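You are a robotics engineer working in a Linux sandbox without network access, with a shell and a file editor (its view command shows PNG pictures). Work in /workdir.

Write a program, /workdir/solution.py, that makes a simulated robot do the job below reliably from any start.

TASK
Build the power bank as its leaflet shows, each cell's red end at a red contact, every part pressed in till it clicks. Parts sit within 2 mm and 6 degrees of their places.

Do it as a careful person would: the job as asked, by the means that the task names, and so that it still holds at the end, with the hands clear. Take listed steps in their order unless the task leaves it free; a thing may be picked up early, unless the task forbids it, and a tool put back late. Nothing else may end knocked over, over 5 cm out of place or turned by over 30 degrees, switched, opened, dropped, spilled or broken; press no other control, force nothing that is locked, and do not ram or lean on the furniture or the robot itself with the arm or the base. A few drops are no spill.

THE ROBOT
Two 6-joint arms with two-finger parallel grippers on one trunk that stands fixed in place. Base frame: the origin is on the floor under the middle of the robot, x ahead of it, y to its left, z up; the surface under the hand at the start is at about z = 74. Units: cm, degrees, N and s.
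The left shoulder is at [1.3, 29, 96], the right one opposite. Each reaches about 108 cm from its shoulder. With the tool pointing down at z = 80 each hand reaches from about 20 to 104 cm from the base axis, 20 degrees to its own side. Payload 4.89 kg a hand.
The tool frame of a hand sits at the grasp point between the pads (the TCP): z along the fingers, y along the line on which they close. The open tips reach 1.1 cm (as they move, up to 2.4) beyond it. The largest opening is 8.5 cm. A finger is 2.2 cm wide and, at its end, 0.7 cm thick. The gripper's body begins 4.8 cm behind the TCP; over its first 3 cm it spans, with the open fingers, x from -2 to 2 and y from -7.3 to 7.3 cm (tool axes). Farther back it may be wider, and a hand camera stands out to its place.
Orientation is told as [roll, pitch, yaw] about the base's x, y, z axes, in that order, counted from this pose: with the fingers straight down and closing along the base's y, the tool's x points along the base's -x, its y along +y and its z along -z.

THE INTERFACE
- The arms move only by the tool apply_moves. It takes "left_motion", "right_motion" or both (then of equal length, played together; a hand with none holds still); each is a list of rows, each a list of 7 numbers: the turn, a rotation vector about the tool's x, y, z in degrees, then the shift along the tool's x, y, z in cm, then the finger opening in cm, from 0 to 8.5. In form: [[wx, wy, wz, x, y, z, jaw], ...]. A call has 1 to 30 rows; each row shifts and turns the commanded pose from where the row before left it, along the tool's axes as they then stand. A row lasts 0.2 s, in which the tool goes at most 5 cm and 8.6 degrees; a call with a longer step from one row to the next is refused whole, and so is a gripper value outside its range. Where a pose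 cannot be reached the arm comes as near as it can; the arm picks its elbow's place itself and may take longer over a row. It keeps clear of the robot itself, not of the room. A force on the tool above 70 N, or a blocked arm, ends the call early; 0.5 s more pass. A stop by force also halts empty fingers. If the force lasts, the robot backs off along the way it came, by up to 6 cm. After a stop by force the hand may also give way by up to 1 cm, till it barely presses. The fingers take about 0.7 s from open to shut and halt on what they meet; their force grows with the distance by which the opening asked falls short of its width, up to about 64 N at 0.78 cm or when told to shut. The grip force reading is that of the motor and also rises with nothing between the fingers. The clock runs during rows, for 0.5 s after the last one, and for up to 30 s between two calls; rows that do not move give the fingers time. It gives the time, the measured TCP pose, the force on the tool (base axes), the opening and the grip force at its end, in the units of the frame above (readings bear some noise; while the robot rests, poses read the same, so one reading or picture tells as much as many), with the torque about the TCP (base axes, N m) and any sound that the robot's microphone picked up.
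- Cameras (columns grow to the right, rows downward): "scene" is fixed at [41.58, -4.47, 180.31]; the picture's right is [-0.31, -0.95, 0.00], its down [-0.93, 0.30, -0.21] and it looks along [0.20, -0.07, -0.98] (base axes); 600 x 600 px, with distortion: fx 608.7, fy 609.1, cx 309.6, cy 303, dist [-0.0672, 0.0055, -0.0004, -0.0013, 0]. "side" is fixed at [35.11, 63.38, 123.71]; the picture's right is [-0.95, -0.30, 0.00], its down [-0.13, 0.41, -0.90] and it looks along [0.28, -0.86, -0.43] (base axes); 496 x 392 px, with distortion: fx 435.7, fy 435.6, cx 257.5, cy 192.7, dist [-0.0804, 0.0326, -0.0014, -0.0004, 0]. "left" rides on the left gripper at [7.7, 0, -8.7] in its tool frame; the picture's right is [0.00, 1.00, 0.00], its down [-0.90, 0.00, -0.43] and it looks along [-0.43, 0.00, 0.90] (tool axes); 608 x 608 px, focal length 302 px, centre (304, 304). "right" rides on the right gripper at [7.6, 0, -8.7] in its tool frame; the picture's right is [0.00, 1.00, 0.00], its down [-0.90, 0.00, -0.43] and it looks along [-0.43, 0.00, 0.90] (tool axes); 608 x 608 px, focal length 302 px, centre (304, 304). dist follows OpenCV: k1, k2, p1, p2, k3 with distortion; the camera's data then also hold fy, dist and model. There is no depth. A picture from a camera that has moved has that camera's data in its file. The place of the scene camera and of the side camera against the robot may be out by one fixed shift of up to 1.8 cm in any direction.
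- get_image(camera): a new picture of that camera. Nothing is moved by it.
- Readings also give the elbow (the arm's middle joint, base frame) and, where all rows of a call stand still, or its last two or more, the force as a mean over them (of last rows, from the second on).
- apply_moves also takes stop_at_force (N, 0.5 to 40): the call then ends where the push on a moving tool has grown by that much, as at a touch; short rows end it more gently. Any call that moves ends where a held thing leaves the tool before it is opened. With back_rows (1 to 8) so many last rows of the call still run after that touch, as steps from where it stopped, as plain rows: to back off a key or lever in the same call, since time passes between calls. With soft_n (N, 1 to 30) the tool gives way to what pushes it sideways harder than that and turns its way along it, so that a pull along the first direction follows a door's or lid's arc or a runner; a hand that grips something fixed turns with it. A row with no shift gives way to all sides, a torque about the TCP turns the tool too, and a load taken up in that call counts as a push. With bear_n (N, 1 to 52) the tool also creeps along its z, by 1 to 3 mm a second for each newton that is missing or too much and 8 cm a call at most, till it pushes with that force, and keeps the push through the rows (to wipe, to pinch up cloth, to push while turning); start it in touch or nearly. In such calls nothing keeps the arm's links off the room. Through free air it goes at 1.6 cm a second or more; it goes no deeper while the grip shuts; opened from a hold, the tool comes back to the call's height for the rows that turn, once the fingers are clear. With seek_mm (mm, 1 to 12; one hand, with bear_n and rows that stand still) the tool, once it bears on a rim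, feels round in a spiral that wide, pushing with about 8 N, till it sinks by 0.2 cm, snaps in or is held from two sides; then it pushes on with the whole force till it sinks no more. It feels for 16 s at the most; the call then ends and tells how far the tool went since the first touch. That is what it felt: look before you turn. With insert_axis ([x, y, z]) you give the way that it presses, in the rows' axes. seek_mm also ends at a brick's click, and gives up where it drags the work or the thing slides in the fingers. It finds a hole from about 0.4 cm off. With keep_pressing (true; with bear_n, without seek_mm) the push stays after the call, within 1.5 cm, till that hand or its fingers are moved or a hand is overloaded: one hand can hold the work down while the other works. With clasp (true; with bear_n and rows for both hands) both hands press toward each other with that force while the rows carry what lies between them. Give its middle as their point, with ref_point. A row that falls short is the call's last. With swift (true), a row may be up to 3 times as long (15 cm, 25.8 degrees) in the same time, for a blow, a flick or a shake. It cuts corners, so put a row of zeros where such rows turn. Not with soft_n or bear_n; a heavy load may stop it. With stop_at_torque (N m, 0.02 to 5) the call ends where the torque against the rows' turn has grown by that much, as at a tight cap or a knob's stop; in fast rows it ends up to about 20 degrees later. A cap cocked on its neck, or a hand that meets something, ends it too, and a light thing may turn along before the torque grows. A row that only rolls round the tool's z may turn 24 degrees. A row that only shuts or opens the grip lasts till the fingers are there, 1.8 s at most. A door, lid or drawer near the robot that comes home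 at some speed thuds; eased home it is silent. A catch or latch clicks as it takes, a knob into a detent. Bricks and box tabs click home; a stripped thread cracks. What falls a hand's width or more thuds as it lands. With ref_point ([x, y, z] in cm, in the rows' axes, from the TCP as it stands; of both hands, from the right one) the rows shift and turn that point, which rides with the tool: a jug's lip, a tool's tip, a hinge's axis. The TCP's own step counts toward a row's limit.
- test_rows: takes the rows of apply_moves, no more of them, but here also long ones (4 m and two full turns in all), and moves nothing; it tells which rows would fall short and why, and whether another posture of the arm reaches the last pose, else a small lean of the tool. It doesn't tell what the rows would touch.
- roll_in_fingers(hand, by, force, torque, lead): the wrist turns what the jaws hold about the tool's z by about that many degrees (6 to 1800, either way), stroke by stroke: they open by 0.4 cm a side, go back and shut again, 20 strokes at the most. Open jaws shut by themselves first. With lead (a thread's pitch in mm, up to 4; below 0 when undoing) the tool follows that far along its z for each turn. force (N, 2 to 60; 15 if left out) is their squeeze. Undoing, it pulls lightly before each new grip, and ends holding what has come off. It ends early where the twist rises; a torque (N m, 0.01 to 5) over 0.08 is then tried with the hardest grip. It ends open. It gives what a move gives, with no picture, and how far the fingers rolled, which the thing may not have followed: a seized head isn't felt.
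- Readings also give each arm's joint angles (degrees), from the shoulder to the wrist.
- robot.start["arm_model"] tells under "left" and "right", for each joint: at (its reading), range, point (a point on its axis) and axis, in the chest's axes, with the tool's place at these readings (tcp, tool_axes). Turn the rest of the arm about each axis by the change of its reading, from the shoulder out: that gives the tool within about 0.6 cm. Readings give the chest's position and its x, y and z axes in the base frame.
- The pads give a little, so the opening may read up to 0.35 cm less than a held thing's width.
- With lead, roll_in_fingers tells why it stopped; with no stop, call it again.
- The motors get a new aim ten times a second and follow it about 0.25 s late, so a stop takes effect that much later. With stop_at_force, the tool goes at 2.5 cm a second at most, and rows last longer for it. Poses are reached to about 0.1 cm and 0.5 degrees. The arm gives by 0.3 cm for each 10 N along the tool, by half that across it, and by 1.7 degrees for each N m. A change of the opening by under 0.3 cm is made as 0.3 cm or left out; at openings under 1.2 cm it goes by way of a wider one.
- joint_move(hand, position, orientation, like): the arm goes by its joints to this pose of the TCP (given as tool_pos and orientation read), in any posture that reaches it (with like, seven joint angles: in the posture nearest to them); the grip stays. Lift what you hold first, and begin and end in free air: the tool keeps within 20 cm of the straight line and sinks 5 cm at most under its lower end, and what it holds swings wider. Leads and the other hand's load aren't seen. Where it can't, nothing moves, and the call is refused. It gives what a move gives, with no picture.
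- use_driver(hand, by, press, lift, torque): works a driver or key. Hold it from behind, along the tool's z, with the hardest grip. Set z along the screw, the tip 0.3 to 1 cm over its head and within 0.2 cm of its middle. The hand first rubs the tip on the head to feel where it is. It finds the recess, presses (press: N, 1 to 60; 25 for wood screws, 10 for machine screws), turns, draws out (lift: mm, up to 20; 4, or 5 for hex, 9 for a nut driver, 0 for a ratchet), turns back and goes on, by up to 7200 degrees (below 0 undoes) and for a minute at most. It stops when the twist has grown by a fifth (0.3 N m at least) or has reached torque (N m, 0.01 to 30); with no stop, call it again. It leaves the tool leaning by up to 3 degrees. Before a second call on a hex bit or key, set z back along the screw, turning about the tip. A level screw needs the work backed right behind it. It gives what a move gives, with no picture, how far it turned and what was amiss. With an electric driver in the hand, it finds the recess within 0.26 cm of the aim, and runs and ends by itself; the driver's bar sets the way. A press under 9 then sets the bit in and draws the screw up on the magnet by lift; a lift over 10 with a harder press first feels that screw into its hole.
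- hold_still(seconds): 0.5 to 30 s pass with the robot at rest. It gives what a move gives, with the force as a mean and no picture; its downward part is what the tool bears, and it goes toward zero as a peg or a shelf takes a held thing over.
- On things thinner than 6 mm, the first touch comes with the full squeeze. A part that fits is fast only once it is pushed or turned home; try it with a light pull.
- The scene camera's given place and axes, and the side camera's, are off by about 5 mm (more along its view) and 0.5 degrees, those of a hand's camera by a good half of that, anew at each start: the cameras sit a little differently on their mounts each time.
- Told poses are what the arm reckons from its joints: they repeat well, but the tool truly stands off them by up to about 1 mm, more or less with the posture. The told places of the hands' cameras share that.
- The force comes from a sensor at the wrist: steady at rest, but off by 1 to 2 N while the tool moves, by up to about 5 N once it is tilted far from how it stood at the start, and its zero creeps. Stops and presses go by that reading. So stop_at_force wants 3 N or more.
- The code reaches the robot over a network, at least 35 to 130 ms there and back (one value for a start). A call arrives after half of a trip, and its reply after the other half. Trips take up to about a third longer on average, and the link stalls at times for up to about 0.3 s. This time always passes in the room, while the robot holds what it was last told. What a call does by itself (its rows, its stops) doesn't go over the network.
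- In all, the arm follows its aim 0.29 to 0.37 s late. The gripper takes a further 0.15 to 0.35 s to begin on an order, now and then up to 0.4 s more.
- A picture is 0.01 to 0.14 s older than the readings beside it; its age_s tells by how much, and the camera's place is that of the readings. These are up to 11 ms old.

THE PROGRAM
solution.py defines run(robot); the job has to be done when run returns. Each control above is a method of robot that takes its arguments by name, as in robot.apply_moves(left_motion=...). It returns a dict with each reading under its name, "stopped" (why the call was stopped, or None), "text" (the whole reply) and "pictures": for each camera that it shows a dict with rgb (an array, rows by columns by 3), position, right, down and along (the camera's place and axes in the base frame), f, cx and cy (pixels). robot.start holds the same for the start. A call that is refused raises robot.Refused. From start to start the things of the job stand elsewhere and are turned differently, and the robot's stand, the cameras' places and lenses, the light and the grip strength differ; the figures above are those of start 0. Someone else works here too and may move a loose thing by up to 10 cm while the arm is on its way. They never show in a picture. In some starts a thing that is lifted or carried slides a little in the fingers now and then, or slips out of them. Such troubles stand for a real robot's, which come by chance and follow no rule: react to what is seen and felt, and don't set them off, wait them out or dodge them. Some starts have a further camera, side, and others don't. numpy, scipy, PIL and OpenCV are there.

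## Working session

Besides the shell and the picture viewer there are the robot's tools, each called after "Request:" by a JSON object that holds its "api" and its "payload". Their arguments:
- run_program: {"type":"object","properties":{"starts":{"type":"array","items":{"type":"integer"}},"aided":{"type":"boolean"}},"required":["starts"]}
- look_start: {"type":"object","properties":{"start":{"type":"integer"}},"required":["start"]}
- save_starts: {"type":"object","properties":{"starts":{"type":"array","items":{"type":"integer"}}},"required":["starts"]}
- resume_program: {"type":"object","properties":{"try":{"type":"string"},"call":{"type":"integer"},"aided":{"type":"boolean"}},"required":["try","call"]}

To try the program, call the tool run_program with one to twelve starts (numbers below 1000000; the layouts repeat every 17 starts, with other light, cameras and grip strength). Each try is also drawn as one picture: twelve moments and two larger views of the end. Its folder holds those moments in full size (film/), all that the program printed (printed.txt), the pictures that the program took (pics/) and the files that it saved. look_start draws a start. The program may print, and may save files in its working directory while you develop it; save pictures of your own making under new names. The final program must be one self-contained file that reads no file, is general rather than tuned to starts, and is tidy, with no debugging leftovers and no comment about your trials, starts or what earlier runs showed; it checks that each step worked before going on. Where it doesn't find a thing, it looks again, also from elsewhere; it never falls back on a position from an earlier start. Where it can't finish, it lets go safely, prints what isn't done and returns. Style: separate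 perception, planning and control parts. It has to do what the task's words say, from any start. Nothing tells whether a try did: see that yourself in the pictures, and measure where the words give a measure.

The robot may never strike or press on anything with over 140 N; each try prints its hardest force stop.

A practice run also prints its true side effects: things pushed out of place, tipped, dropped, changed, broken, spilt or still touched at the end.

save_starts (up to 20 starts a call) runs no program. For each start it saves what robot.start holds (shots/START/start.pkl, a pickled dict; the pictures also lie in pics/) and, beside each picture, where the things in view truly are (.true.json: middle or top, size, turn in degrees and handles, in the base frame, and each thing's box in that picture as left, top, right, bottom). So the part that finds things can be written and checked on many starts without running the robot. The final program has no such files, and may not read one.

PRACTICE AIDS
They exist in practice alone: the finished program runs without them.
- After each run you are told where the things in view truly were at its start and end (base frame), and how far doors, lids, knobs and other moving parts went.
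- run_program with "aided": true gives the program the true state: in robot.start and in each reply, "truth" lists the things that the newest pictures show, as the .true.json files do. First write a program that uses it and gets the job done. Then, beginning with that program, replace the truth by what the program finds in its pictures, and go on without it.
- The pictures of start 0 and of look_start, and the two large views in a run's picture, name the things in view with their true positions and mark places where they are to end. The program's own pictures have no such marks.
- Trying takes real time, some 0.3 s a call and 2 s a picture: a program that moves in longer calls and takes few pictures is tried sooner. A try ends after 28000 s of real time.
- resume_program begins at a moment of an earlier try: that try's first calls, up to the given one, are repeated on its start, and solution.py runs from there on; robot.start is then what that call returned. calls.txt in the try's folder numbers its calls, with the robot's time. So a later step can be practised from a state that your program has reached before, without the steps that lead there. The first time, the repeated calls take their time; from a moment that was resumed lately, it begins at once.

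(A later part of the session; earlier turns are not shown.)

View /workdir/tmp/a.png

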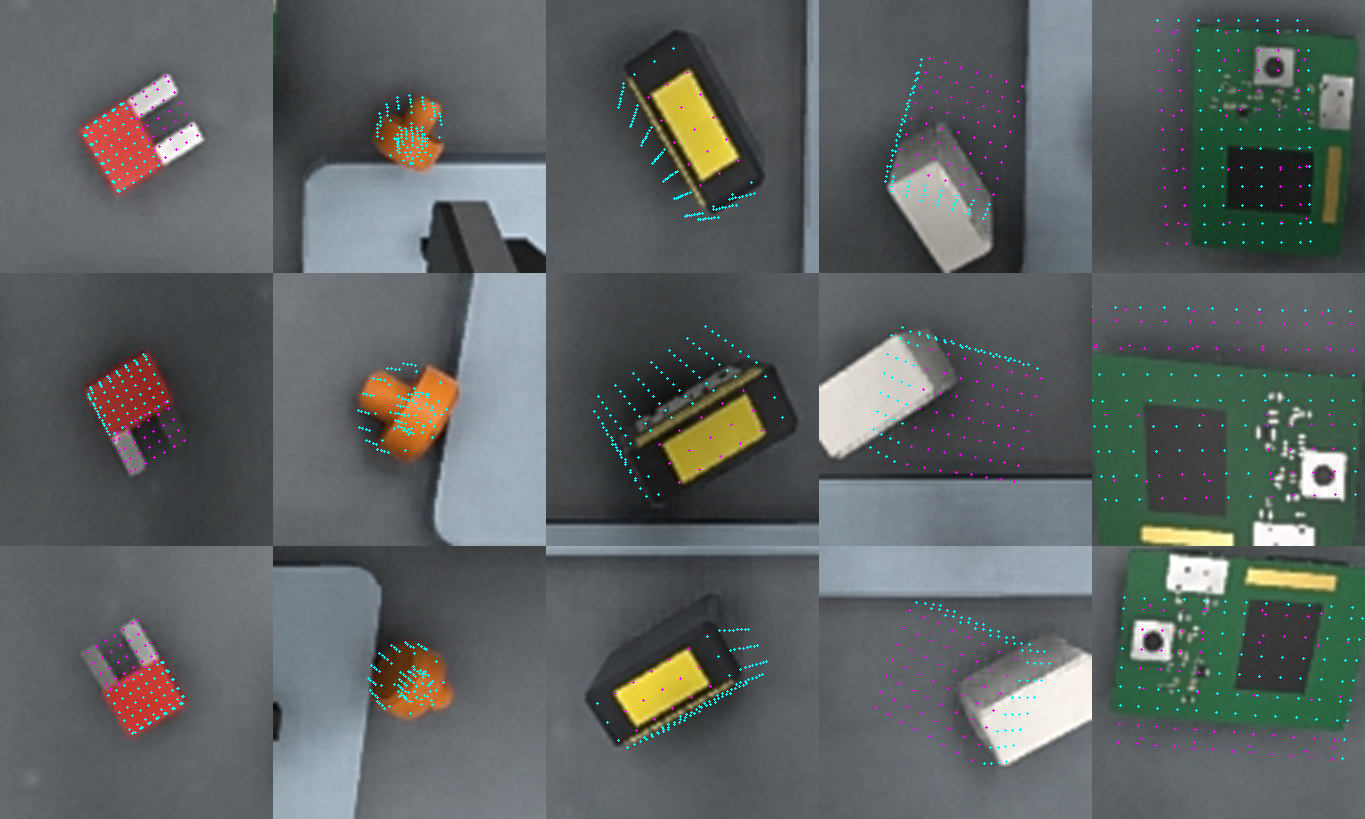

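```bash
cd /workdir; wc -l dev/*.py mk.py; cat mk.py; cat dev/p1_model.py
```

```text
    51 dev/base.py
    81 dev/base2.py
    16 dev/e1.py
    24 dev/e2.py
    27 dev/e3.py
    35 dev/e4.py
    33 dev/e5.py
    19 dev/e6.py
    31 dev/e7.py
    77 dev/hook.py
   385 dev/p1_model.py
   449 dev/p2_perception.py
   239 dev/p3_planning.py
   456 dev/p4_control.py
    37 dev/x1.py
    12 mk.py
  1972 total
"""mk.py final | mk.py dev [stop] [state.pkl] [extra.py]"""
import sys,base64,pickle
s=''.join(open(f'/workdir/dev/{n}.py').read() for n in ('p1_model','p2_perception','p3_planning','p4_control'))
a=sys.argv[1:]
if a[0]=='dev':
    st=[x for x in a if x.endswith('.pkl')]
    s+=f"\nSTOP={a[1] if len(a)>1 else 99}\nSTATE={base64.b64encode(open(st[0],'rb').read()) if st else None!r}\n"
    for x in a:
        if x.endswith('.py'): s+=open(x).read()
    s+=open('/workdir/dev/hook.py').read()
    if st: print('resume call',pickle.load(open(st[0],'rb'))['n'])
compile(s,'s','exec');open('/workdir/solution.py','w').write(s)
"""Builds the power bank in the order of its leaflet.

Model       the parts' shapes, colours and seats, and the shape of the hand
Perception  finds parts by their colours and measures them by their edges
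Planning    chooses the building site, viewpoints, grasps and the arm
Control     moves the arms, sets and presses each part and checks it

Lengths are in cm, angles in degrees, forces in N. A pose is a 4x4 matrix. A part's
x axis points to the bank's port end and its z axis up. A hand's pose has its
origin at the TCP, z from the fingertips to the wrist, y along the line on which
the fingers close and x away from the camera.
"""
from collections import Counter
from dataclasses import dataclass, field, replace
from itertools import product

import cv2
import numpy as np
from scipy.ndimage import map_coordinates, maximum_filter1d, minimum_filter1d
from scipy.spatial.transform import Rotation


# ======================================================================== Model

def frame(x=0.0, y=0.0, z=0.0, yaw=0.0, pitch=0.0, roll=0.0):
    pose = np.eye(4)
    pose[:3, :3] = Rotation.from_euler("xyz", [roll, pitch, yaw], degrees=True).as_matrix()
    pose[:3, 3] = x, y, z
    return pose


def twist(motion):
    """The pose of a shift followed by a rotation vector."""
    pose = np.eye(4)
    pose[:3, :3] = Rotation.from_rotvec(motion[3:6], degrees=True).as_matrix()
    pose[:3, 3] = motion[:3]
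    return pose


def untwist(pose):
    return np.r_[pose[:3, 3], Rotation.from_matrix(pose[:3, :3]).as_rotvec(degrees=True)]


def inverse(pose):
    return np.linalg.inv(pose)


def carry(pose, points):
    return np.asarray(points, float) @ pose[:3, :3].T + pose[:3, 3]


def yaw_of(pose):
    return np.degrees(np.arctan2(pose[1, 0], pose[0, 0]))


def pitch_of(pose):
    return -np.degrees(np.arcsin(np.clip(pose[2, 0], -1, 1)))


def roll_of(pose):
    return np.degrees(np.arctan2(pose[2, 1], pose[2, 2]))


def tilt_of(pose):
    return np.degrees(np.arccos(np.clip(pose[2, 2], -1, 1)))


def levelled(pose):
    return frame(*pose[:3, 3], yaw_of(pose))


def raised(pose, height):
    return frame(z=height) @ pose


def apart(a, b):
    """The horizontal distance between two poses."""
    return np.linalg.norm(a[:2, 3] - b[:2, 3])


def wrapped(angle):
    return (angle + 180) % 360 - 180


def lattice(xs, ys, zs):
    return np.array(list(product(*(np.atleast_1d(v) for v in (xs, ys, zs)))), float)


def oblong(x, y, half_x, half_y, z):
    return lattice((x - half_x, x + half_x), (y - half_y, y + half_y), z)


def rounded(half_x, half_y, radius, zs):
    """The corners of a box with round upright edges."""
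    turn = np.radians(np.arange(0, 91, 22.5))
    arc = np.c_[half_x + radius * (np.cos(turn) - 1), half_y + radius * (np.sin(turn) - 1)]
    return np.array([[*(point * sign), z] for point in arc for sign in product((-1, 1), repeat=2)
                     for z in np.atleast_1d(zs)])


def ring(radius, heights):
    turn = np.radians(np.arange(0, 360, 11.25))
    return np.array([[radius * np.cos(a), radius * np.sin(a), z] for a in turn for z in heights])


def barrel(radius, ends):
    return ring(radius, ends)[:, [2, 0, 1]]


def block(xs, ys, zs):
    """A box as its lowest and highest corner."""
    return np.sort(np.array([xs, ys, zs], float), axis=1).T


TABLE = 74.0

# Mixes of red, green and blue that are higher inside a patch than around it.
LIGHT, DARK = (1 / 3, 1 / 3, 1 / 3), (-1 / 3, -1 / 3, -1 / 3)
RED, GREEN, TEAL = (1, -1, 0), (-1, 1, 0), (-1, 0.5, 0.5)
YELLOW, ORANGE, NOT_TEAL = (0.5, 0.5, -1), (1, 0, -1), (1, -0.5, -0.5)


@dataclass(eq=False)
class Patch:
    """A convex body or mark whose outline can be seen; `along` keeps the edges of one axis only."""
    points: np.ndarray
    tint: tuple
    along: int = None
    weight: float = 1.0


@dataclass(eq=False)
class Skin:
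    """Points on a part's surface, each with its colour and a normal as long as its share of the area."""
    points: np.ndarray
    normals: np.ndarray
    colours: np.ndarray

    def __add__(self, other):
        return Skin(*(np.concatenate(pair) for pair in zip(vars(self).values(), vars(other).values())))

    @property
    def core(self):
        """The middle of what has the main colour."""
        return np.average(self.points, 0, np.linalg.norm(self.normals, axis=1) * (self.colours == self.colours[0]))

    @property
    def radius(self):
        return np.linalg.norm(self.points - self.core, axis=1).mean()

    def marked(self, colour, xs, ys, zs):
        low, high = block(xs, ys, zs)
        return replace(self, colours=np.where(np.all((low <= self.points) & (self.points <= high), 1), colour, self.colours))


def cuboid(colour, xs, ys, zs, pitch):
    box = block(xs, ys, zs)
    size = box[1] - box[0]
    ticks = [np.linspace(*ends, 2 * int(np.ceil(np.ptp(ends) / pitch)) + 1)[1::2] for ends in box.T]
    points, normals = [], []
    for axis, side in product(range(3), range(2)):
        face = lattice(*(box[side, k] if k == axis else ticks[k] for k in range(3)))
        points += [*face]
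        normals += [np.eye(3)[axis] * (2 * side - 1) * size.prod() / size[axis] / len(face)] * len(face)
    return Skin(np.array(points), np.array(normals), np.full(len(points), colour))


def drum(colour, radius, ends, pitch, axes=(0, 1, 2)):
    """A cylinder along the last of the axes."""
    levels = np.linspace(*ends, 2 * int(np.ceil(np.ptp(ends) / pitch)) + 1)[1::2]
    wall = ring(radius, levels).reshape(32, -1, 3)[::2].reshape(-1, 3)
    lids = np.concatenate([ring(share * radius, ends).reshape(32, 2, 3)[::4].reshape(-1, 3) for share in (0.5, 0.87)])
    normals = np.r_[wall * [1, 1, 0] * 2 * np.pi * np.ptp(ends) / len(wall),
                    np.sign(lids - np.mean(ends)) * [0, 0, 2 * np.pi * radius ** 2 / len(lids)]]
    order = np.argsort(axes)
    return Skin(np.r_[wall, lids][:, order], normals[:, order], np.full(len(normals), colour))


@dataclass(eq=False)
class Part:
    name: str
    half: tuple                 # half its length and width
    top: float                  # its highest level above its origin
    rests: tuple                # heights above the table at which its origin is looked for
    signature: list             # (colour, points that have it); the first point is the anchor
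    patches: list
    walls: list = field(default_factory=list)       # boxes that hide its own marks
    skin: Skin = None           # for parts that can come to lie in any way; it begins with the main colour
    turns: tuple = (0,)         # yaws under which it is the same part
    tip_level: float = 0.3      # level of the fingertips on it in a grasp
    grip_shift: float = 0.0     # place of the fingers along it in a grasp
    squeeze: float = 0.35
    margin: float = 1.2         # how much wider than it the fingers open
    bottom: float = 0.0

    @property
    def width(self):
        return 2 * self.half[1]

    def box(self, grow=0.0):
        x, y = self.half[0] + grow, self.half[1] + grow
        return block((-x, x), (-y, y), (self.bottom - grow, self.top + grow))


BAY_Y, BAY_X = 1.11, (-5.72, 1.39)


def shell(name, floor, rim, tone, extra, **grasp):
    """A shell with four bays, their marks at the level `floor`, and its rim at the level `rim`."""
    plus, minus, dividers = (-3.32, 3.79), (-8.12, -1.015), ((-2.29, -2.03), (4.81, 5.01))
    patches = [Patch(lattice((9.11, 9.3), (-2, 2), rim), LIGHT, 1),
               Patch(lattice((-9.3, -9.11), (-2, 2), rim), LIGHT, 1),
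               Patch(lattice((-8.8, -2.5), (-0.1, 0.1), rim), LIGHT, 0),
               Patch(lattice((-1.8, 4.6), (-0.1, 0.1), rim), LIGHT, 0)]
    patches += [Patch(lattice(xs, (-2, 2), rim + 0.29), LIGHT, 1) for xs in dividers]
    walls = [block(xs, (-2.12, 2.12), (0, rim + 0.28)) for xs in dividers]
    walls += [block((-9.1, 4.8), (-0.1, 0.1), (0, rim - 0.01))]
    for side in (-1, 1):
        y = side * BAY_Y
        patches += [Patch(lattice((-7.5, 4.7), (side * 2.12, side * 2.55), rim), LIGHT, 0),
                    Patch(lattice((6.2, 8.8), (side * 2.36, side * 2.55), rim), LIGHT, 0)]
        patches += [Patch(oblong(x, y, 0.115, 0.44, floor), DARK, weight=2) for x in minus]
        for x in plus:
            patches += [Patch(oblong(x, y, 0.115, 0.44, floor), RED, weight=2),
                        Patch(oblong(x, y, 0.44, 0.115, floor), RED, weight=2)]
        walls += [block((-9.3, 9.3), (side * 2.12, side * 2.55), (0, rim - 0.01)),
                  block((side * 9.11, side * 9.3), (-2.55, 2.55), (0, rim - 0.01))]
    floors = lattice((-6.5, -4.6, 0.5, 2.5), (-BAY_Y, BAY_Y), floor)
    signature = [("reddish", lattice(plus[1], (BAY_Y, -BAY_Y), floor)),
                 ("reddish", lattice(plus[0], (BAY_Y, -BAY_Y), floor)),
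                 ("plain", floors), (tone, floors)]
    return Part(name, (9.3, 2.55), rim + 0.3, (0.0,), signature, patches + extra, walls, margin=1.8, **grasp)


WHITE = shell("white bottom shell", 0.26, 1.2, "whitish", [], tip_level=0.45)

FUSE_X, FUSE_Y = 5.5, 0.9
GREY = shell("grey middle shell", 1.17, 2.08, "greyish",
             [Patch(oblong(FUSE_X, y, 0.075, 0.57, 1.94), DARK, weight=3) for y in (-FUSE_Y, FUSE_Y)], tip_level=0.9)

CELL = Part(
    "cell", (3.25, 0.92), 0.92, (0.92, 1.4),
    [("red", lattice((2.7, 2.45, 2.95), (0, -0.4, 0.4), 0.75)),
     ("green", lattice((-2.8, -1.6, -0.4, 0.8, 1.7), (-0.45, 0, 0.45), 0.75)),
     ("green", lattice((-2.8, -2.2), (-0.45, 0, 0.45), 0.75)),
     ("green", lattice((1.0, 1.7), (-0.45, 0, 0.45), 0.75))],
    [Patch(np.r_[barrel(0.91, (-3.15, 2.27)), barrel(0.84, [-3.22])], GREEN),
     Patch(np.r_[barrel(0.91, (2.27, 3.13)), barrel(0.84, [3.2])], RED)],
    [block((-3.1, 3.1), (-y, y), (-z, z)) for y, z in ((0.8, 0.4), (0.4, 0.8), (0.63, 0.63))],
    drum("green", 0.91, (-3.2, 2.27), 0.7, (1, 2, 0)) + drum("red", 0.91, (2.27, 3.2), 0.35, (1, 2, 0)),
    tip_level=-0.28, squeeze=0.4, margin=1.1, bottom=-0.92)

TORCH = Part(
    "torch module", (1.4, 1.1), 0.9, (1.3, 0.3),
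    [("yellow", lattice(1.07, (0, -0.55, 0.55), 0.9)),
     ("light", lattice((-0.8, -0.4, 0.0), (-0.5, 0, 0.5), 0.9)),
     ("not yellow", lattice((-0.8, -0.2, 2.0), (-0.5, 0.5), 0.9)),
     ("not green", lattice((-0.8, 0.5), (-0.5, 0.5), 0.9))],
    [Patch(lattice((-1.12, 0.32), (-0.82, 0.82), 0.9), LIGHT),
     Patch(lattice((0.75, 1.39), (-0.92, 0.92), 0.9), YELLOW)],
    skin=cuboid("black", (-1.4, 1.4), (-1.1, 1.1), (0, 0.9), 0.35).marked("any", (-1.2, 0.4), (-0.9, 0.9), (0.89, 1))
    .marked("yellow", (0.75, 1.39), (-0.92, 0.92), (0.89, 1)).marked("yellow", (1.39, 2), (-0.7, 0.7), (0.1, 0.8)),
    tip_level=0.45)

BOARD = Part(
    "control board", (1.35, 2.0), 1.1, (1.3, 0.3),
    [("green", np.r_[lattice(-1.05, (0, -1.6, -0.8), 0.78), lattice((-0.3, 0.5), (-1.6, 0.35), 0.78)]),
     ("not green", lattice((-0.35, 0.35), (-0.85, -0.35), 0.78)),
     ("not green", np.r_[lattice((-2.0, 2.0), (-1, 1), 0.78), lattice(0, (-2.6, 2.6), 0.78)]),
     ("dark", lattice((-0.35, 0.35), (-0.85, -0.35), 0.78)),
     ("yellowish", lattice(1.09, (-1.0, -0.6, -0.2), 0.78))],
    [Patch(rounded(1.35, 2.0, 0.1, (0.65, 0.78)), GREEN),
     Patch(lattice((-0.75, 0.75), (-1.2, 0.0), 0.78), RED),
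     Patch(lattice((0.98, 1.2), (-1.32, 0.1), 0.78), ORANGE)],
    skin=(cuboid("green", (-1.35, 1.35), (-2, 2), (0.65, 0.78), 0.35).marked("dark", (-0.75, 0.75), (-1.2, 0), (0.77, 1))
          .marked("yellowish", (0.98, 1.3), (-1.32, 0.1), (0.77, 1)).marked("any", (-0.8, 1.3), (0.5, 1.9), (0.77, 1))
          .marked("any", (-1.3, -0.6), (-1.9, 1.9), (0, 0.66)).marked("not green", (0.1, 1.3), (-1.7, -0.4), (0, 0.66))
          .marked("not green", (0.6, 1.3), (0.5, 1.4), (0, 0.66))
          + cuboid("any", (-1.3, 1.3), (-1.8, 1.8), (0, 0.65), 1.0)),
    tip_level=0.42)

FUSE = Part(
    "fuse", (0.2, 0.55), 1.6, (0.6,),
    [("red", lattice(0, (0, -0.3, 0.3), (1.4, 1.55))),
     ("not red", np.r_[lattice((-0.95, 0.95), (-0.4, 0.4), 1.3), lattice(0, (-1.2, 1.2), 1.3)]),
     ("not green", ring(1.5, [1.3])[::4])],
    [Patch(lattice((-0.2, 0.2), (-0.55, 0.55), (0.8, 1.6)), RED)],
    skin=(cuboid("red", (-0.2, 0.2), (-0.55, 0.55), (0.8, 1.6), 0.16)
          + cuboid("metal", (-0.03, 0.03), (-0.53, 0.53), (0, 0.8), 0.2).marked("any", (-1, 1), (-0.2, 0.2), (0, 1))),
    turns=(0, 180), tip_level=1.22, grip_shift=0.65, squeeze=1.1)

DISPLAY = Part(
    "display", (1.1, 0.9), 0.9, (1.3, 0.3),
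    [("green", lattice(0.65, (-0.05, -0.3, 0.2), 0.9)),
     ("not green", np.r_[lattice((-0.5, 0.0, 1.3), (-0.4, 0.4), 0.9), lattice(0.65, (-1, 1), 0.9)]),
     ("not green", ring(1.7, [0.9])[::4]),
     ("dim", lattice((-0.75, -0.35, 0.05), (-0.55, 0, 0.55), 0.9))],
    [Patch(lattice((-0.99, 0.99), (-0.79, 0.79), 0.9), DARK),
     Patch(lattice((0.47, 0.84), (-0.5, 0.4), 0.9), GREEN)],
    skin=cuboid("white", (-1.1, 1.1), (-0.9, 0.9), (0, 0.9), 0.28).marked("dim", (-1, 1), (-0.8, 0.8), (0.89, 1))
    .marked("green", (0.47, 0.84), (-0.5, 0.4), (0.89, 1)),
    tip_level=0.5)

PORT_X, WINDOW_Y, BUTTON_Y = 7.52, -0.6, 1.5
COVER = Part(
    "top cover", (9.3, 2.55), 1.3, (0.0,),
    [("teal", np.r_[lattice(-8.4, (0, -1.8, 1.8), 1.3), lattice((-4, 0, 5.3), (-1.9, 1.9), 1.3)]),
     ("teal", lattice((6.6, 8.5), 1.9, 1.3)),
     ("not teal", lattice((7.0, 8.0), (-1.1, -0.1), 1.3)),
     ("not teal", np.r_[lattice(-10.5, (-1, 1), 1.3), lattice((-7, 7), (-3.8, 3.8), 0.6)])],
    [Patch(rounded(9.29, 2.54, 0.6, 1.28), TEAL),
     Patch(oblong(PORT_X, WINDOW_Y, 1.36, 1.16, 1.3), NOT_TEAL, weight=2),
     Patch(oblong(PORT_X, BUTTON_Y, 0.275, 0.275, 1.3), NOT_TEAL, weight=2)],
    tip_level=0.4, margin=1.8)

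PANE = Part(
    "window pane", (1.35, 1.15), 0.3, (1.3, 0.3),
    [("smoked", lattice((0, -0.95, 0.95), (0, -0.75, 0.75), 0.3)),
     ("pale", np.r_[lattice((-2.4, 2.4), (-0.8, 0.8), 0.3), lattice((-1, 1), (-2.2, 2.2), 0.3)])],
    [Patch(lattice((-1.35, 1.35), (-1.15, 1.15), 0.3), DARK)],
    turns=(0, 180), tip_level=0.03)

BUTTON = Part(
    "power button", (0.6, 0.6), 1.2, (0.0, 0.5),
    [("orange", lattice((0, -0.25, 0.25), (0, -0.25, 0.25), 1.1)),
     ("not orange", ring(1.3, [0.9])[::4])],
    [Patch(np.r_[ring(0.59, (0.55, 1.1)), ring(0.52, [1.2])], ORANGE)],
    skin=drum("orange", 0.6, (0.55, 1.2), 0.17) + drum("orange", 0.26, (0, 0.55), 0.17),
    turns=tuple(range(0, 360, 30)), tip_level=0.75)


@dataclass(eq=False)
class Step:
    part: Part
    seat: np.ndarray            # the part's pose in the frame of the bottom shell
    release: float              # how far above its seat the fingers let go of it
    face: float                 # level of the face that is pressed, above its origin
    spots: tuple = (0.0,)       # places along it where it is pressed, in turn


def cell_steps(level):
    return [Step(CELL, frame(x, y, level), 1.1, 0.92) for x in BAY_X for y in (BAY_Y, -BAY_Y)]


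LEAFLET = [*cell_steps(1.18),
           Step(TORCH, frame(7.31, 0, 0.29), 0.2, 0.9),
           Step(GREY, frame(z=1.2), 0.3, 2.08, (1.0, 3.2, -5.5, 0.0)),
           *cell_steps(3.28),
           Step(BOARD, frame(PORT_X, 0, 2.37), 0.55, 0.78),
           Step(FUSE, frame(FUSE_X, -FUSE_Y, 2.42), 0.0, 1.6, (0.65,)),
           Step(FUSE, frame(FUSE_X, FUSE_Y, 2.42), 0.0, 1.6, (0.65,)),
           Step(DISPLAY, frame(PORT_X, WINDOW_Y, 3.15), 0.15, 0.9),
           Step(COVER, frame(z=3.28), 0.35, 1.3, (0.0, 4.5, -6.0, 2.0)),
           Step(PANE, frame(PORT_X, WINDOW_Y, 4.28), 0.35, 0.3),
           Step(BUTTON, frame(PORT_X, BUTTON_Y, 4.03), 0.25, 1.2)]


def filled(host, places):
    """A shell as it looks with cells at these places."""
    if not len(places):
        return host
    caps, wraps = (np.concatenate([points + place for place in places]) for _, points in CELL.signature[:2])
    marks = np.concatenate([points for _, points in host.signature[:2]])
    bare = [mark for mark in marks if np.abs(places[:, :2] + [2.4, 0] - mark[:2]).sum(1).min() > 0.5]
    signature = [("red", caps), ("green", wraps)] + ([("reddish", np.array(bare))] if bare else [])
    patches = [replace(patch, points=patch.points + place, weight=0.3) for place in places for patch in CELL.patches]
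    walls = [wall + place for place in places for wall in CELL.walls]
    return replace(host, signature=signature, patches=host.patches + patches, walls=host.walls + walls,
                   top=places[0, 2] + CELL.top)


def fingertip(opening):
    """How far the fingertips reach beyond the TCP."""
    return float(np.interp(opening, [0, 2, 3.5, 5, 6.8, 8.5], [2.33, 2.35, 2.26, 2.05, 1.63, 1.02]))


def hand_blocks(opening):
    """Boxes around the fingers, their links and the gripper's body, in the hand's frame."""
    gap, tip = opening / 2, -fingertip(opening) - 0.07
    blocks = [block((-2.4, 2.4), (-8, 8), (4.0, 9))]
    for side in (-1, 1):
        blocks += [block((-1.2, 1.2), (side * (gap - 0.08), side * (gap + 0.8)), (tip - 0.08, 5)),
                   block((-1.5, 1.5), (side * gap, side * (gap + 1.6)), (tip + 1.5, 5)),
                   block((-2.0, 2.0), (side * gap, side * (gap + 5)), (tip + 3.6, 5))]
    return blocks
```

```bash
cd /workdir; cat dev/p2_perception.py | head -420
```

```text
# =================================================================== Perception

class Eye:
    """What is known about one hand camera: the table's colour in it and the error of its mount."""

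    def __init__(self):
        self.white = None
        self.correction = np.eye(4)


def ramp(value, low, high):
    return np.clip((value - low) / (high - low), 0, 1)


class View:
    """One picture of a hand camera, with colours relative to the table's."""

    def __init__(self, picture, eye, hand, opening, table):
        self.eye, self.hand = eye, hand
        left, _, right = np.linalg.svd(np.array([picture[k] for k in ("right", "down", "along")], float).T)
        self.told = frame(*picture["position"])
        self.told[:3, :3] = left @ right
        self.distance = self.told[2, 3] - table
        self.focal, self.centre = picture["f"], np.array([picture["cx"], picture["cy"]]) - 0.5
        self.rgb = picture["rgb"].astype(np.float32) + 8
        if eye.white is None:
            eye.white = np.median(self.rgb[:len(self.rgb) // 2].reshape(-1, 3), axis=0)
        self.image = self.rgb / eye.white
        self.hand_solids = [(hand, box) for box in hand_blocks(opening)]
        self.maps = {}

    @property
    def camera(self):
        return self.told @ self.eye.correction

    def project(self, points, nudge=np.eye(4)):
        local = carry(inverse(self.camera @ nudge), points)
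        return self.focal * local[..., :2] / np.maximum(local[..., 2:], 0.1) + self.centre

    def cast(self, pixels, level):
        """Where the rays through these pixels meet a level plane."""
        camera = self.camera
        rays = np.c_[(pixels - self.centre) / self.focal, np.ones(len(pixels))] @ camera[:3, :3].T
        return camera[:3, 3] + rays * (level - camera[2, 3]) / np.minimum(rays[:, 2:], -0.05)

    def sees(self, points, solids=()):
        """Which points lie in the picture and behind neither the hand nor one of the solids."""
        pixels = self.project(points)
        seen = np.all((pixels > 3) & (pixels < np.array(self.image.shape[1::-1]) - 4), axis=-1)
        for pose, box in [*self.hand_solids, *solids]:
            back = inverse(pose)
            origin = carry(back, self.camera[:3, 3])
            ray = carry(back, points) - origin
            ray[np.abs(ray) < 1e-9] = 1e-9
            first, second = (box[0] - origin) / ray, (box[1] - origin) / ray
            enter, leave = np.minimum(first, second).max(-1), np.maximum(first, second).min(-1)
            seen &= ~((enter < leave) & (enter < 1) & (leave > 0))
        return seen

    def tinted(self, tint):
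        if tint not in self.maps:
            self.maps[tint] = cv2.GaussianBlur(self.image @ np.float32(tint), (0, 0), 0.6)
        return self.maps[tint]

    def colour(self, name):
        """How much each pixel has this colour, from 0 to 1."""
        if name.startswith("not "):
            return 1 - self.colour(name[4:])
        if name not in self.maps:
            smooth = cv2.GaussianBlur(self.image, (0, 0), 0.6)
            r, b = (np.log(smooth[..., k] / smooth[..., 1]) for k in (0, 2))
            shine = np.log(smooth.mean(-1))
            plain = ramp(np.maximum(abs(r), abs(b)), 0.3, 0.15)
            hollow, ridge = (cv2.morphologyEx(shine, kind, np.ones((int(size * self.focal / self.distance) | 1,) * 2, np.uint8))
                             for kind, size in ((cv2.MORPH_BLACKHAT, 4.5), (cv2.MORPH_TOPHAT, 0.7)))
            self.maps.update(
                shine=shine, plain=plain, bare=plain * ramp(abs(shine + 0.12), 0.36, 0.28),
                paper=plain * ramp(shine, 0.15, 0.3) * ramp(r - b, 0.0, 0.05),
                whitish=0.7 + 0.3 * ramp(shine, 0.2, 0.5), greyish=1 - 0.3 * ramp(shine, 0.2, 0.5),
                red=ramp(r, 0.4, 0.7) * ramp(b, -0.6, -0.4),
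                reddish=ramp(r, 0.1, 0.3) * ramp(b, -0.6, -0.4),
                green=ramp(r, -0.15, -0.35) * ramp(b, -0.1, -0.25),
                teal=ramp(r, -0.25, -0.5) * ramp(b, -0.25, -0.12),
                orange=ramp(r, 0.25, 0.45) * ramp(b, -0.4, -0.6),
                yellow=ramp(b, -0.35, -0.65) * ramp(r, -0.15, 0.0) * ramp(r, 0.55, 0.4),
                yellowish=ramp(b, -0.2, -0.4) * ramp(r, -0.45, -0.2),
                light=ramp(shine, 0.0, 0.3), dark=ramp(shine, -0.1, -0.4), dim=ramp(shine, 0.3, 0.0),
                pale=plain * ramp(shine, 0.0, 0.25), black=ramp(shine, -0.3, -0.6),
                white=plain * ramp(shine, 0.0, 0.3) * ramp(r - b, -0.05, 0.03),
                metal=0.4 + 0.6 * plain * ramp(ridge, 0.08, 0.3), any=np.full_like(shine, 0.5),
                smoked=ramp(hollow, 0.25, 0.45) * ramp(abs(r - 0.12), 0.45, 0.3) * ramp(b, -0.3, -0.15))
        return self.maps[name]

    def read(self, layer, points):
        """The values of a picture-sized layer at points of the room; a half outside the picture."""
        pixels = np.rint(self.project(points)).astype(int)
        inside = np.clip(pixels, 0, np.array(layer.shape[::-1]) - 1)
        return np.where((inside == pixels).all(-1), layer[inside[..., 1], inside[..., 0]], 0.5)


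def spot(view, part, table, allowed):
    """Rough poses of a part in one view, judged by its colours, as (score, pose), best first.

    `allowed` tells for points of the room whether the part may be seen there.
    """
    colour, points = part.signature[0]
    anchor = points[0]
    rows, columns = np.nonzero(view.colour(colour) > 0.5)
    yaws = np.arange(0, 360 / len(part.turns), min(15, 25 // part.half[0]))
    spins = np.array([frame(yaw=yaw)[:3, :3] for yaw in yaws])
    pitch = np.clip(part.half[1] / 5, 0.15, 0.2 if anchor[1] else 0.5)
    found = []
    for rest in part.rests:
        places = view.cast(np.c_[columns, rows].astype(float), table + rest + anchor[2])
        places = places[np.unique(np.rint(places[:, :2] / pitch), axis=0, return_index=True)[1]]
        places = places[allowed(places)]
        pairs = np.indices((len(places), len(yaws))).reshape(2, -1).T
        score = np.ones(len(pairs))
        for colour, points in part.signature:
            offsets = np.einsum("kij,nj->kni", spins, points - anchor)
            score *= view.read(view.colour(colour), places[pairs[:, 0], None] + offsets[pairs[:, 1]]).mean(-1)
            pairs, score = pairs[score > 0.3], score[score > 0.3]
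        found.append(np.c_[score, places[pairs[:, 0]] - (spins @ anchor)[pairs[:, 1]], yaws[pairs[:, 1]]])
    found, results = np.concatenate(found), []
    while len(found):
        best = found[np.argmax(found[:, 0])]
        turn = wrapped((found[:, 4] - best[4]) * len(part.turns)) / len(part.turns)
        near = np.linalg.norm(found[:, 1:3] - best[1:3], axis=1) < max(1.0, part.half[1])
        near &= (abs(turn) < 40) & (found[:, 3] == best[3])
        crest = near & (found[:, 0] > 0.9 * best[0])
        results.append((best[0], frame(*found[crest, 1:4].mean(0), best[4] + turn[crest].mean())))
        found = found[~near]
    return results


class Outline:
    """Points on the edges of a part that one view should show, with the picture's contrast across them."""
    SPACING, STEP = 3.0, 0.5

    def __init__(self, view, part, pose, solids, reach):
        self.view, self.reach = view, reach
        pieces = [self.trace(pose, patch, index) for index, patch in enumerate(part.patches)]
        points, normals, patches = (np.concatenate(column) for column in zip(*pieces))
        seen = view.sees(carry(pose, points), [*solids, *((pose, wall) for wall in part.walls)])
        self.points, self.normals, self.patch = points[seen], normals[seen], patches[seen]
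        self.pixels = view.project(carry(pose, self.points))
        self.weight = np.array([patch.weight for patch in part.patches])[self.patch]
        self.offsets = np.arange(-reach, reach + 0.01, self.STEP)
        self.drop = np.zeros((len(self.points), len(self.offsets)))
        for tint in {patch.tint for patch in part.patches}:
            own = np.array([patch.tint == tint for patch in part.patches])[self.patch]
            self.drop[own] = self.profile(view.tinted(tint), own)
        self.contrast = np.maximum(self.drop, 0) / (np.abs(self.drop) + 0.06)

    def trace(self, pose, patch, index):
        pixels = self.view.project(carry(pose, patch.points))
        hull = cv2.convexHull(np.float32(pixels), returnPoints=False)[:, 0]
        start, span = patch.points[hull], patch.points[np.roll(hull, -1)] - patch.points[hull]
        run = pixels[np.roll(hull, -1)] - pixels[hull]
        length = np.maximum(np.linalg.norm(run, axis=1), 1e-6)
        normal = np.c_[run[:, 1], -run[:, 0]] / length[:, None]
        if patch.along is not None:
            length = length * (np.abs(span).argmax(1) == patch.along)
        ends = np.cumsum(np.minimum(length, 600))
        stations = np.arange(self.SPACING / 2, ends[-1], self.SPACING)
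        edge = np.searchsorted(ends, stations)
        share = 1 - (ends[edge] - stations) / np.minimum(length[edge], 600)
        return start[edge] + span[edge] * share[:, None], normal[edge], np.full(len(edge), index)

    def profile(self, layer, own):
        """How much the layer falls outward, at each offset from the points."""
        pixels, normals = self.pixels[own, None, None], self.normals[own, None, None]
        across = np.arange(-self.reach - 1, self.reach + 1.01, self.STEP)[:, None, None]
        spots = pixels + normals * across + normals[..., ::-1] * [-1, 1] * np.array([[-1], [0], [1]])
        values = map_coordinates(layer, [spots[..., 1], spots[..., 0]], order=1, mode="nearest").mean(-1)
        return values[:, :-4] - values[:, 4:]

    def outward(self, pose, nudge=np.eye(4)):
        """How far the points lie outward of where they were traced, with the part at this pose."""
        return np.sum((self.view.project(carry(pose, self.points), nudge) - self.pixels) * self.normals, axis=1)

    def edges(self):
        """For each point the offset of the nearest clear edge and how far it can be trusted."""
        index = np.argmax(self.drop * np.exp(-(self.offsets / self.reach) ** 2), axis=1)
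        index = np.clip(index, 1, len(self.offsets) - 2)
        rows = np.arange(len(index))
        for _ in range(2):
            before, here, after = (self.drop[rows, index + k] for k in (-1, 0, 1))
            index = np.clip(index + (after > here) - ((before > here) & (after <= here)), 1, len(self.offsets) - 2)
        before, here, after = (self.drop[rows, index + k] for k in (-1, 0, 1))
        peak = (here >= before) & (here >= after)
        fine = 0.5 * (after - before) / np.maximum(2 * here - before - after, 1e-9) * peak
        return self.offsets[index] + fine * self.STEP, peak * self.contrast[rows, index] ** 2 * self.weight

    def support(self):
        """The share of the outline that the picture bears out."""
        if len(self.points) < 8:
            return 0.0
        offset, trust = self.edges()
        return float(np.sum(np.sqrt(trust * self.weight) * ramp(abs(offset), 2.0, 1.0)) / self.weight.sum())


def lock_on(view, part, pose, solids, shift, turn):
    """The pose within `shift` and `turn` of the given one whose outline meets the most edges."""
    scale = view.focal / np.linalg.norm(view.camera[:3, 3] - pose[:3, 3])
    radius = np.hypot(*part.half)
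    grain = max(1.0, shift * scale / 12)
    reach = np.ceil(1.3 * scale * (shift + radius * np.radians(turn)) + 2)
    outline = Outline(view, part, pose, solids, reach)
    if len(outline.points) < 8:
        return pose
    keep = slice(None, None, len(outline.points) // 400 + 1)
    slopes = np.array([outline.outward(pose @ frame(*step)) / 0.01
                       for step in ((0.01, 0, 0, 0), (0, 0.01, 0, 0), (0, 0, 0, 0.01))])[:, keep]
    shifts = np.linspace(-shift, shift, 2 * int(np.ceil(shift * scale / grain)) + 1)
    turns = np.linspace(-turn, turn, 2 * int(np.ceil(np.radians(turn) * radius * scale / grain / 1.5)) + 1)
    strength = np.maximum(outline.drop, 0) / (np.abs(outline.drop) + 0.2) * outline.weight[:, None]
    strength = maximum_filter1d(strength[keep], 2 * int(grain) + 1, axis=1)
    trials = lattice(shifts, shifts, turns)
    index = np.clip(np.rint((trials @ slopes + reach) / Outline.STEP).astype(int), 0, strength.shape[1] - 1)
    votes = strength[np.arange(len(strength)), index].sum(1)
    x, y, yaw = trials[np.argmax(votes * (1 - 0.03 * np.sum((trials / [shift, shift, turn + 1e-6]) ** 2, axis=1)))]
    return pose @ frame(x, y, 0, yaw)


def adjust(outlines, pose, prior, spread, mount_spread=None):
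    """The pose that lays the outlines on their edges, given a prior with this spread along its six axes.

    With `mount_spread` the camera's mount is corrected too. Each patch may be a little larger or smaller.
    """
    spread = np.r_[spread, mount_spread if mount_spread is not None else []]
    offset, trust = (np.concatenate(column) for column in zip(*(outline.edges() for outline in outlines)))
    patch = np.concatenate([outline.patch for outline in outlines])
    growth = np.eye(patch.max() + 1)[patch]

    def outward(motion):
        nudge = twist(motion[6:]) if len(motion) > 6 else np.eye(4)
        return np.concatenate([outline.outward(pose @ twist(motion), nudge) for outline in outlines])

    count = len(spread)
    start = outward(np.zeros(count))
    slopes = np.c_[np.array([(outward(0.01 * axis) - start) / 0.01 for axis in np.eye(count)]).T, growth]
    stiffness = 1 / np.r_[spread, np.full(growth.shape[1], 0.5)] ** 2
    strain = np.zeros(len(stiffness))
    strain[:6] = untwist(inverse(prior) @ pose)
    if count > 6:
        strain[6:12] = untwist(outlines[0].view.eye.correction)
    step = np.zeros(len(stiffness))
    for tolerance in (50, 4, 2, 1, 0.7, 0.5, 0.5):
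        weight = 0.5 * trust / (1 + ((offset - start - slopes @ step) / tolerance) ** 2)
        normal = slopes.T @ (slopes * weight[:, None]) + np.diag(stiffness)
        step = np.linalg.solve(normal, slopes.T @ (weight * (offset - start)) - stiffness * strain)
    if count > 6:
        outlines[0].view.eye.correction = outlines[0].view.eye.correction @ twist(step[6:12])
    return pose @ twist(step)


def measure(part, sightings, prior, spread, mount_spread=None):
    """Fits one pose to several (view, rough pose, solids); returns it and the support in each view."""
    pose, poses = sightings[0][1], [rough for _, rough, _ in sightings]
    for reach in (3.5, 3.0, 2.5, 2.5):
        outlines = [Outline(view, part, at, solids, reach) for (view, _, solids), at in zip(sightings, poses)]
        if sum(len(outline.points) for outline in outlines) < 8:
            return pose, [0.0] * len(sightings)
        pose = adjust(outlines, pose, prior, spread, mount_spread)
        poses = [pose] * len(sightings)
    return pose, [Outline(view, part, pose, solids, 2.5).support() for view, _, solids in sightings]


# How far a part may be from where it is expected, along and about its own axes.
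FLAT = np.array([1, 1, 0.02, 0.05, 0.05, 10])       # level at a known height
STANDING = np.array([1, 1, 0.1, 0.2, 0.1, 10])      # level at about a known height
LYING = np.array([1, 1, 0.3, 3, 6, 10])             # as it happens to lie
HELD = np.array([0.5, 0.1, 0.08, 0.5, 1.5, 1])      # between the fingers


def follow(part, pose, views, spread, solids=lambda view: (), shift=0.9, turn=4):
    """Measures a part that is near this pose in all the views; returns its pose and the support in each."""
    turn = turn if len(part.turns) <= 2 else 0
    sightings = [(view, lock_on(view, part, pose, solids(view), shift, turn), solids(view)) for view in views]
    return measure(part, sightings, pose, spread)


def at_rest(part, pose, table):
    """A measured pose without the small errors of height and tilt that the part's way of lying rules out."""
    height = pose[2, 3] - table
    if part is CELL:
        pose = frame(*pose[:3, 3], yaw_of(pose), pitch_of(pose))
    if tilt_of(pose) > 4:
        return pose
    rest = min(part.rests, key=lambda rest: abs(rest - height))
    near = -0.1 < height - rest < 0.3 if part is CELL else abs(height - rest) < 0.2 + 0.04 * part.half[0]
    return raised(levelled(pose), (rest - height) * near)


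def sight(view, part, room, solids=(), tries=8, cluster=None):
    """The parts of one kind that a view shows, as (quality, pose), best first."""
    results = []
    for score, rough in spot(view, part, room.table, lambda at: room.holds(at) & view.sees(at, solids))[:tries]:
        pose = lock_on(view, part, rough, (), 0.7, min(30, 30 / part.half[0]) if len(part.turns) <= 2 else 0)
        pose, (support,) = measure(part, [(view, pose, ())], pose, FLAT)
        results.append((score * support, pose))
    return distinct(results, np.add(part.half, 0.7) if cluster is None else cluster)


def distinct(results, cluster):
    """The best of each cluster of sightings."""
    kept = []
    for quality, pose in sorted(results, key=lambda result: -result[0]):
        if all(np.any(np.abs(carry(inverse(other), pose[:3, 3])[:2]) > cluster) for _, other in kept):
            kept.append((quality, pose))
    return kept


class Evidence:
    """What one view says for and against a part's colours, apart from where those are known to be anyway."""

    def __init__(self, view, part, known):
        self.view, self.skin = view, part.skin
        names, self.index = np.unique(part.skin.colours, return_inverse=True)
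        self.layers = np.array([2 * view.colour(name) - 1 for name in names], np.float32)
        hidden = [(None, carry(pose, lattice(*box.T))) for pose, box in view.hand_solids]
        for colour, points in [*hidden, *known]:
            hull = cv2.convexHull(np.rint(np.clip(view.project(points), -2000, 2000)).astype(np.int32))
            for name, layer in zip(names, self.layers):
                if colour in (None, name):
                    mask = cv2.dilate(cv2.fillConvexPoly(np.zeros(layer.shape, np.uint8), hull, 1), None) > 0
                    layer[mask] = 0 if colour is None else np.minimum(layer[mask], 0)
        self.blurred = self.layers

    def blur(self, size):
        sigma = size * self.view.focal / self.view.distance
        self.blurred = np.array([cv2.GaussianBlur(layer, (0, 0), sigma) for layer in self.layers])

    def read(self, points, index):
        pixels = np.clip(np.rint(self.view.project(points)), 0, np.array(self.layers.shape[:0:-1]) - 1).astype(int)
        return self.blurred[index, pixels[..., 1], pixels[..., 0]]

    def judge(self, poses):
        """For each of these poses the area of the part that the picture bears out, and the area that it would show."""
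        spins, places = poses[:, :3, :3].transpose(0, 2, 1), poses[:, None, :3, 3]
        toward = self.view.camera[:3, 3] - places
        shown = np.maximum(np.sum(self.skin.normals @ spins * toward, -1), 0) / np.linalg.norm(toward, axis=-1)
        shown *= self.skin.colours != "any"
        return np.sum(shown * self.read(self.skin.points @ spins + places, self.index), 1), shown.sum(1)


def climb(part, clues, poses, floor, steps, stay=lambda poses: 0):
    """Improves poses by chance steps that get ever smaller; returns the best as (quality, pose)."""
    chance, core = np.random.default_rng(0), part.skin.core
    for step in steps:
        for clue in clues:
            clue.blur(max(0.6 * step, 0.04))
        count = 1 if len(poses) > 100 else 1500 // len(poses)
        moves = np.tile(np.eye(4), (count, len(poses), 1, 1))
        turns = Rotation.from_rotvec(chance.normal(0, step / part.skin.radius, (moves[1:, :, 0, 0].size, 3)))
        moves[1:, :, :3, :3] = turns.as_matrix().reshape(count - 1, len(poses), 3, 3)
        moves[1:, :, :3, 3] = core - moves[1:, :, :3, :3] @ core + chance.normal(0, 0.6 * step, (count - 1, len(poses), 3))
        trials = (poses @ moves).reshape(-1, 4, 4)
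        proof, area = np.sum([clue.judge(trials) for clue in clues], 0)
        sunk = np.maximum(floor - np.min(trials[:, 2, :3] @ part.skin.points.T, 1) - trials[:, 2, 3], 0)
        merit = (proof - area * (3 * sunk ** 2 + stay(trials))).reshape(count, -1)
        kept = np.argmax(merit, 0) * len(poses) + np.arange(len(poses))
        kept = kept[np.argsort(-merit.ravel()[kept])[:min(48, (2 * len(poses) + 2) // 3)]]
        poses = trials[kept]
    return proof[kept[0]] / area[kept[0]], poses[0]


def find_any_way(part, clues, places, floor):
    """The pose of a part that lies in any way with its middle at one of these places, as (quality, pose)."""
    for clue in clues:
        clue.blur(0.5 * part.skin.radius)
    middle = places[np.argmax(sum(clue.read(places, clue.index[0]) for clue in clues))]
    poses = np.tile(np.eye(4), (3000, 1, 1))
    poses[:, :3, :3] = Rotation.random(len(poses), random_state=0).as_matrix()
    poses[:, :3, 3] = middle - poses[:, :3, :3] @ part.skin.core
    return climb(part, clues, poses, floor, np.geomspace(0.25 * part.skin.radius + 0.1, 0.015, 14))


class Room:
    """The table, the wall on its right, the leaflets that stand at its far side and where it is bare."""
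    XS, YS = np.arange(25, 105, 0.5), np.arange(-85, 50, 0.5)
    LEAFLET_LEAN, LEAFLET_HEIGHT = 0.65, 27

    def __init__(self, table):
        self.table, self.wall = table, -85.0
        self.front = np.full(len(self.YS), self.XS[-1])
        self.bare = np.zeros((len(self.XS), len(self.YS)), bool)

    def plan_of(self, views, colour):
        """A map of one colour over the table, each place from the view that is most nearly above it."""
        places = lattice(self.XS, self.YS, self.table).reshape(len(self.XS), len(self.YS), 3)
        values, nearest = np.full(places.shape[:2], np.nan), np.full(places.shape[:2], np.inf)
        for view in views:
            distance = np.linalg.norm(places - view.camera[:3, 3], axis=-1)
            better = view.sees(places) & (distance < nearest)
            values[better], nearest[better] = view.read(view.colour(colour), places[better]), distance[better]
        return values

    def chart(self, views):
        self.bare = self.plan_of(views, "bare") > 0.5
        self.find_wall(self.plan_of(views, "shine"))
        self.find_leaflets(self.plan_of(views, "paper") > 0.5)

    def find_wall(self, shine):
        """The wall is lighter than the table, whose edge runs a little before it."""
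        rise = shine[:, :-4] - shine[:, 4:]
        known = np.isfinite(rise)
        share = (rise > 0.1).sum(0) / np.maximum(known.sum(0), 40) * (self.YS[2:-2] < -45)
        if share.max() > 0.6:
            self.wall = self.YS[2:-2][share > 0.9 * share.max()].mean() + 0.25

    def find_leaflets(self, paper):
        """A leaflet stands up, so unlike a pale tray it seems to reach to the far end of the map."""
        paper[self.XS < 70] = False
        paper[:, self.YS < self.wall + 4] = False
        paper = cv2.morphologyEx(np.uint8(paper), cv2.MORPH_CLOSE, np.ones((3, 3), np.uint8))
        _, labels, stats, _ = cv2.connectedComponentsWithStats(paper)
```

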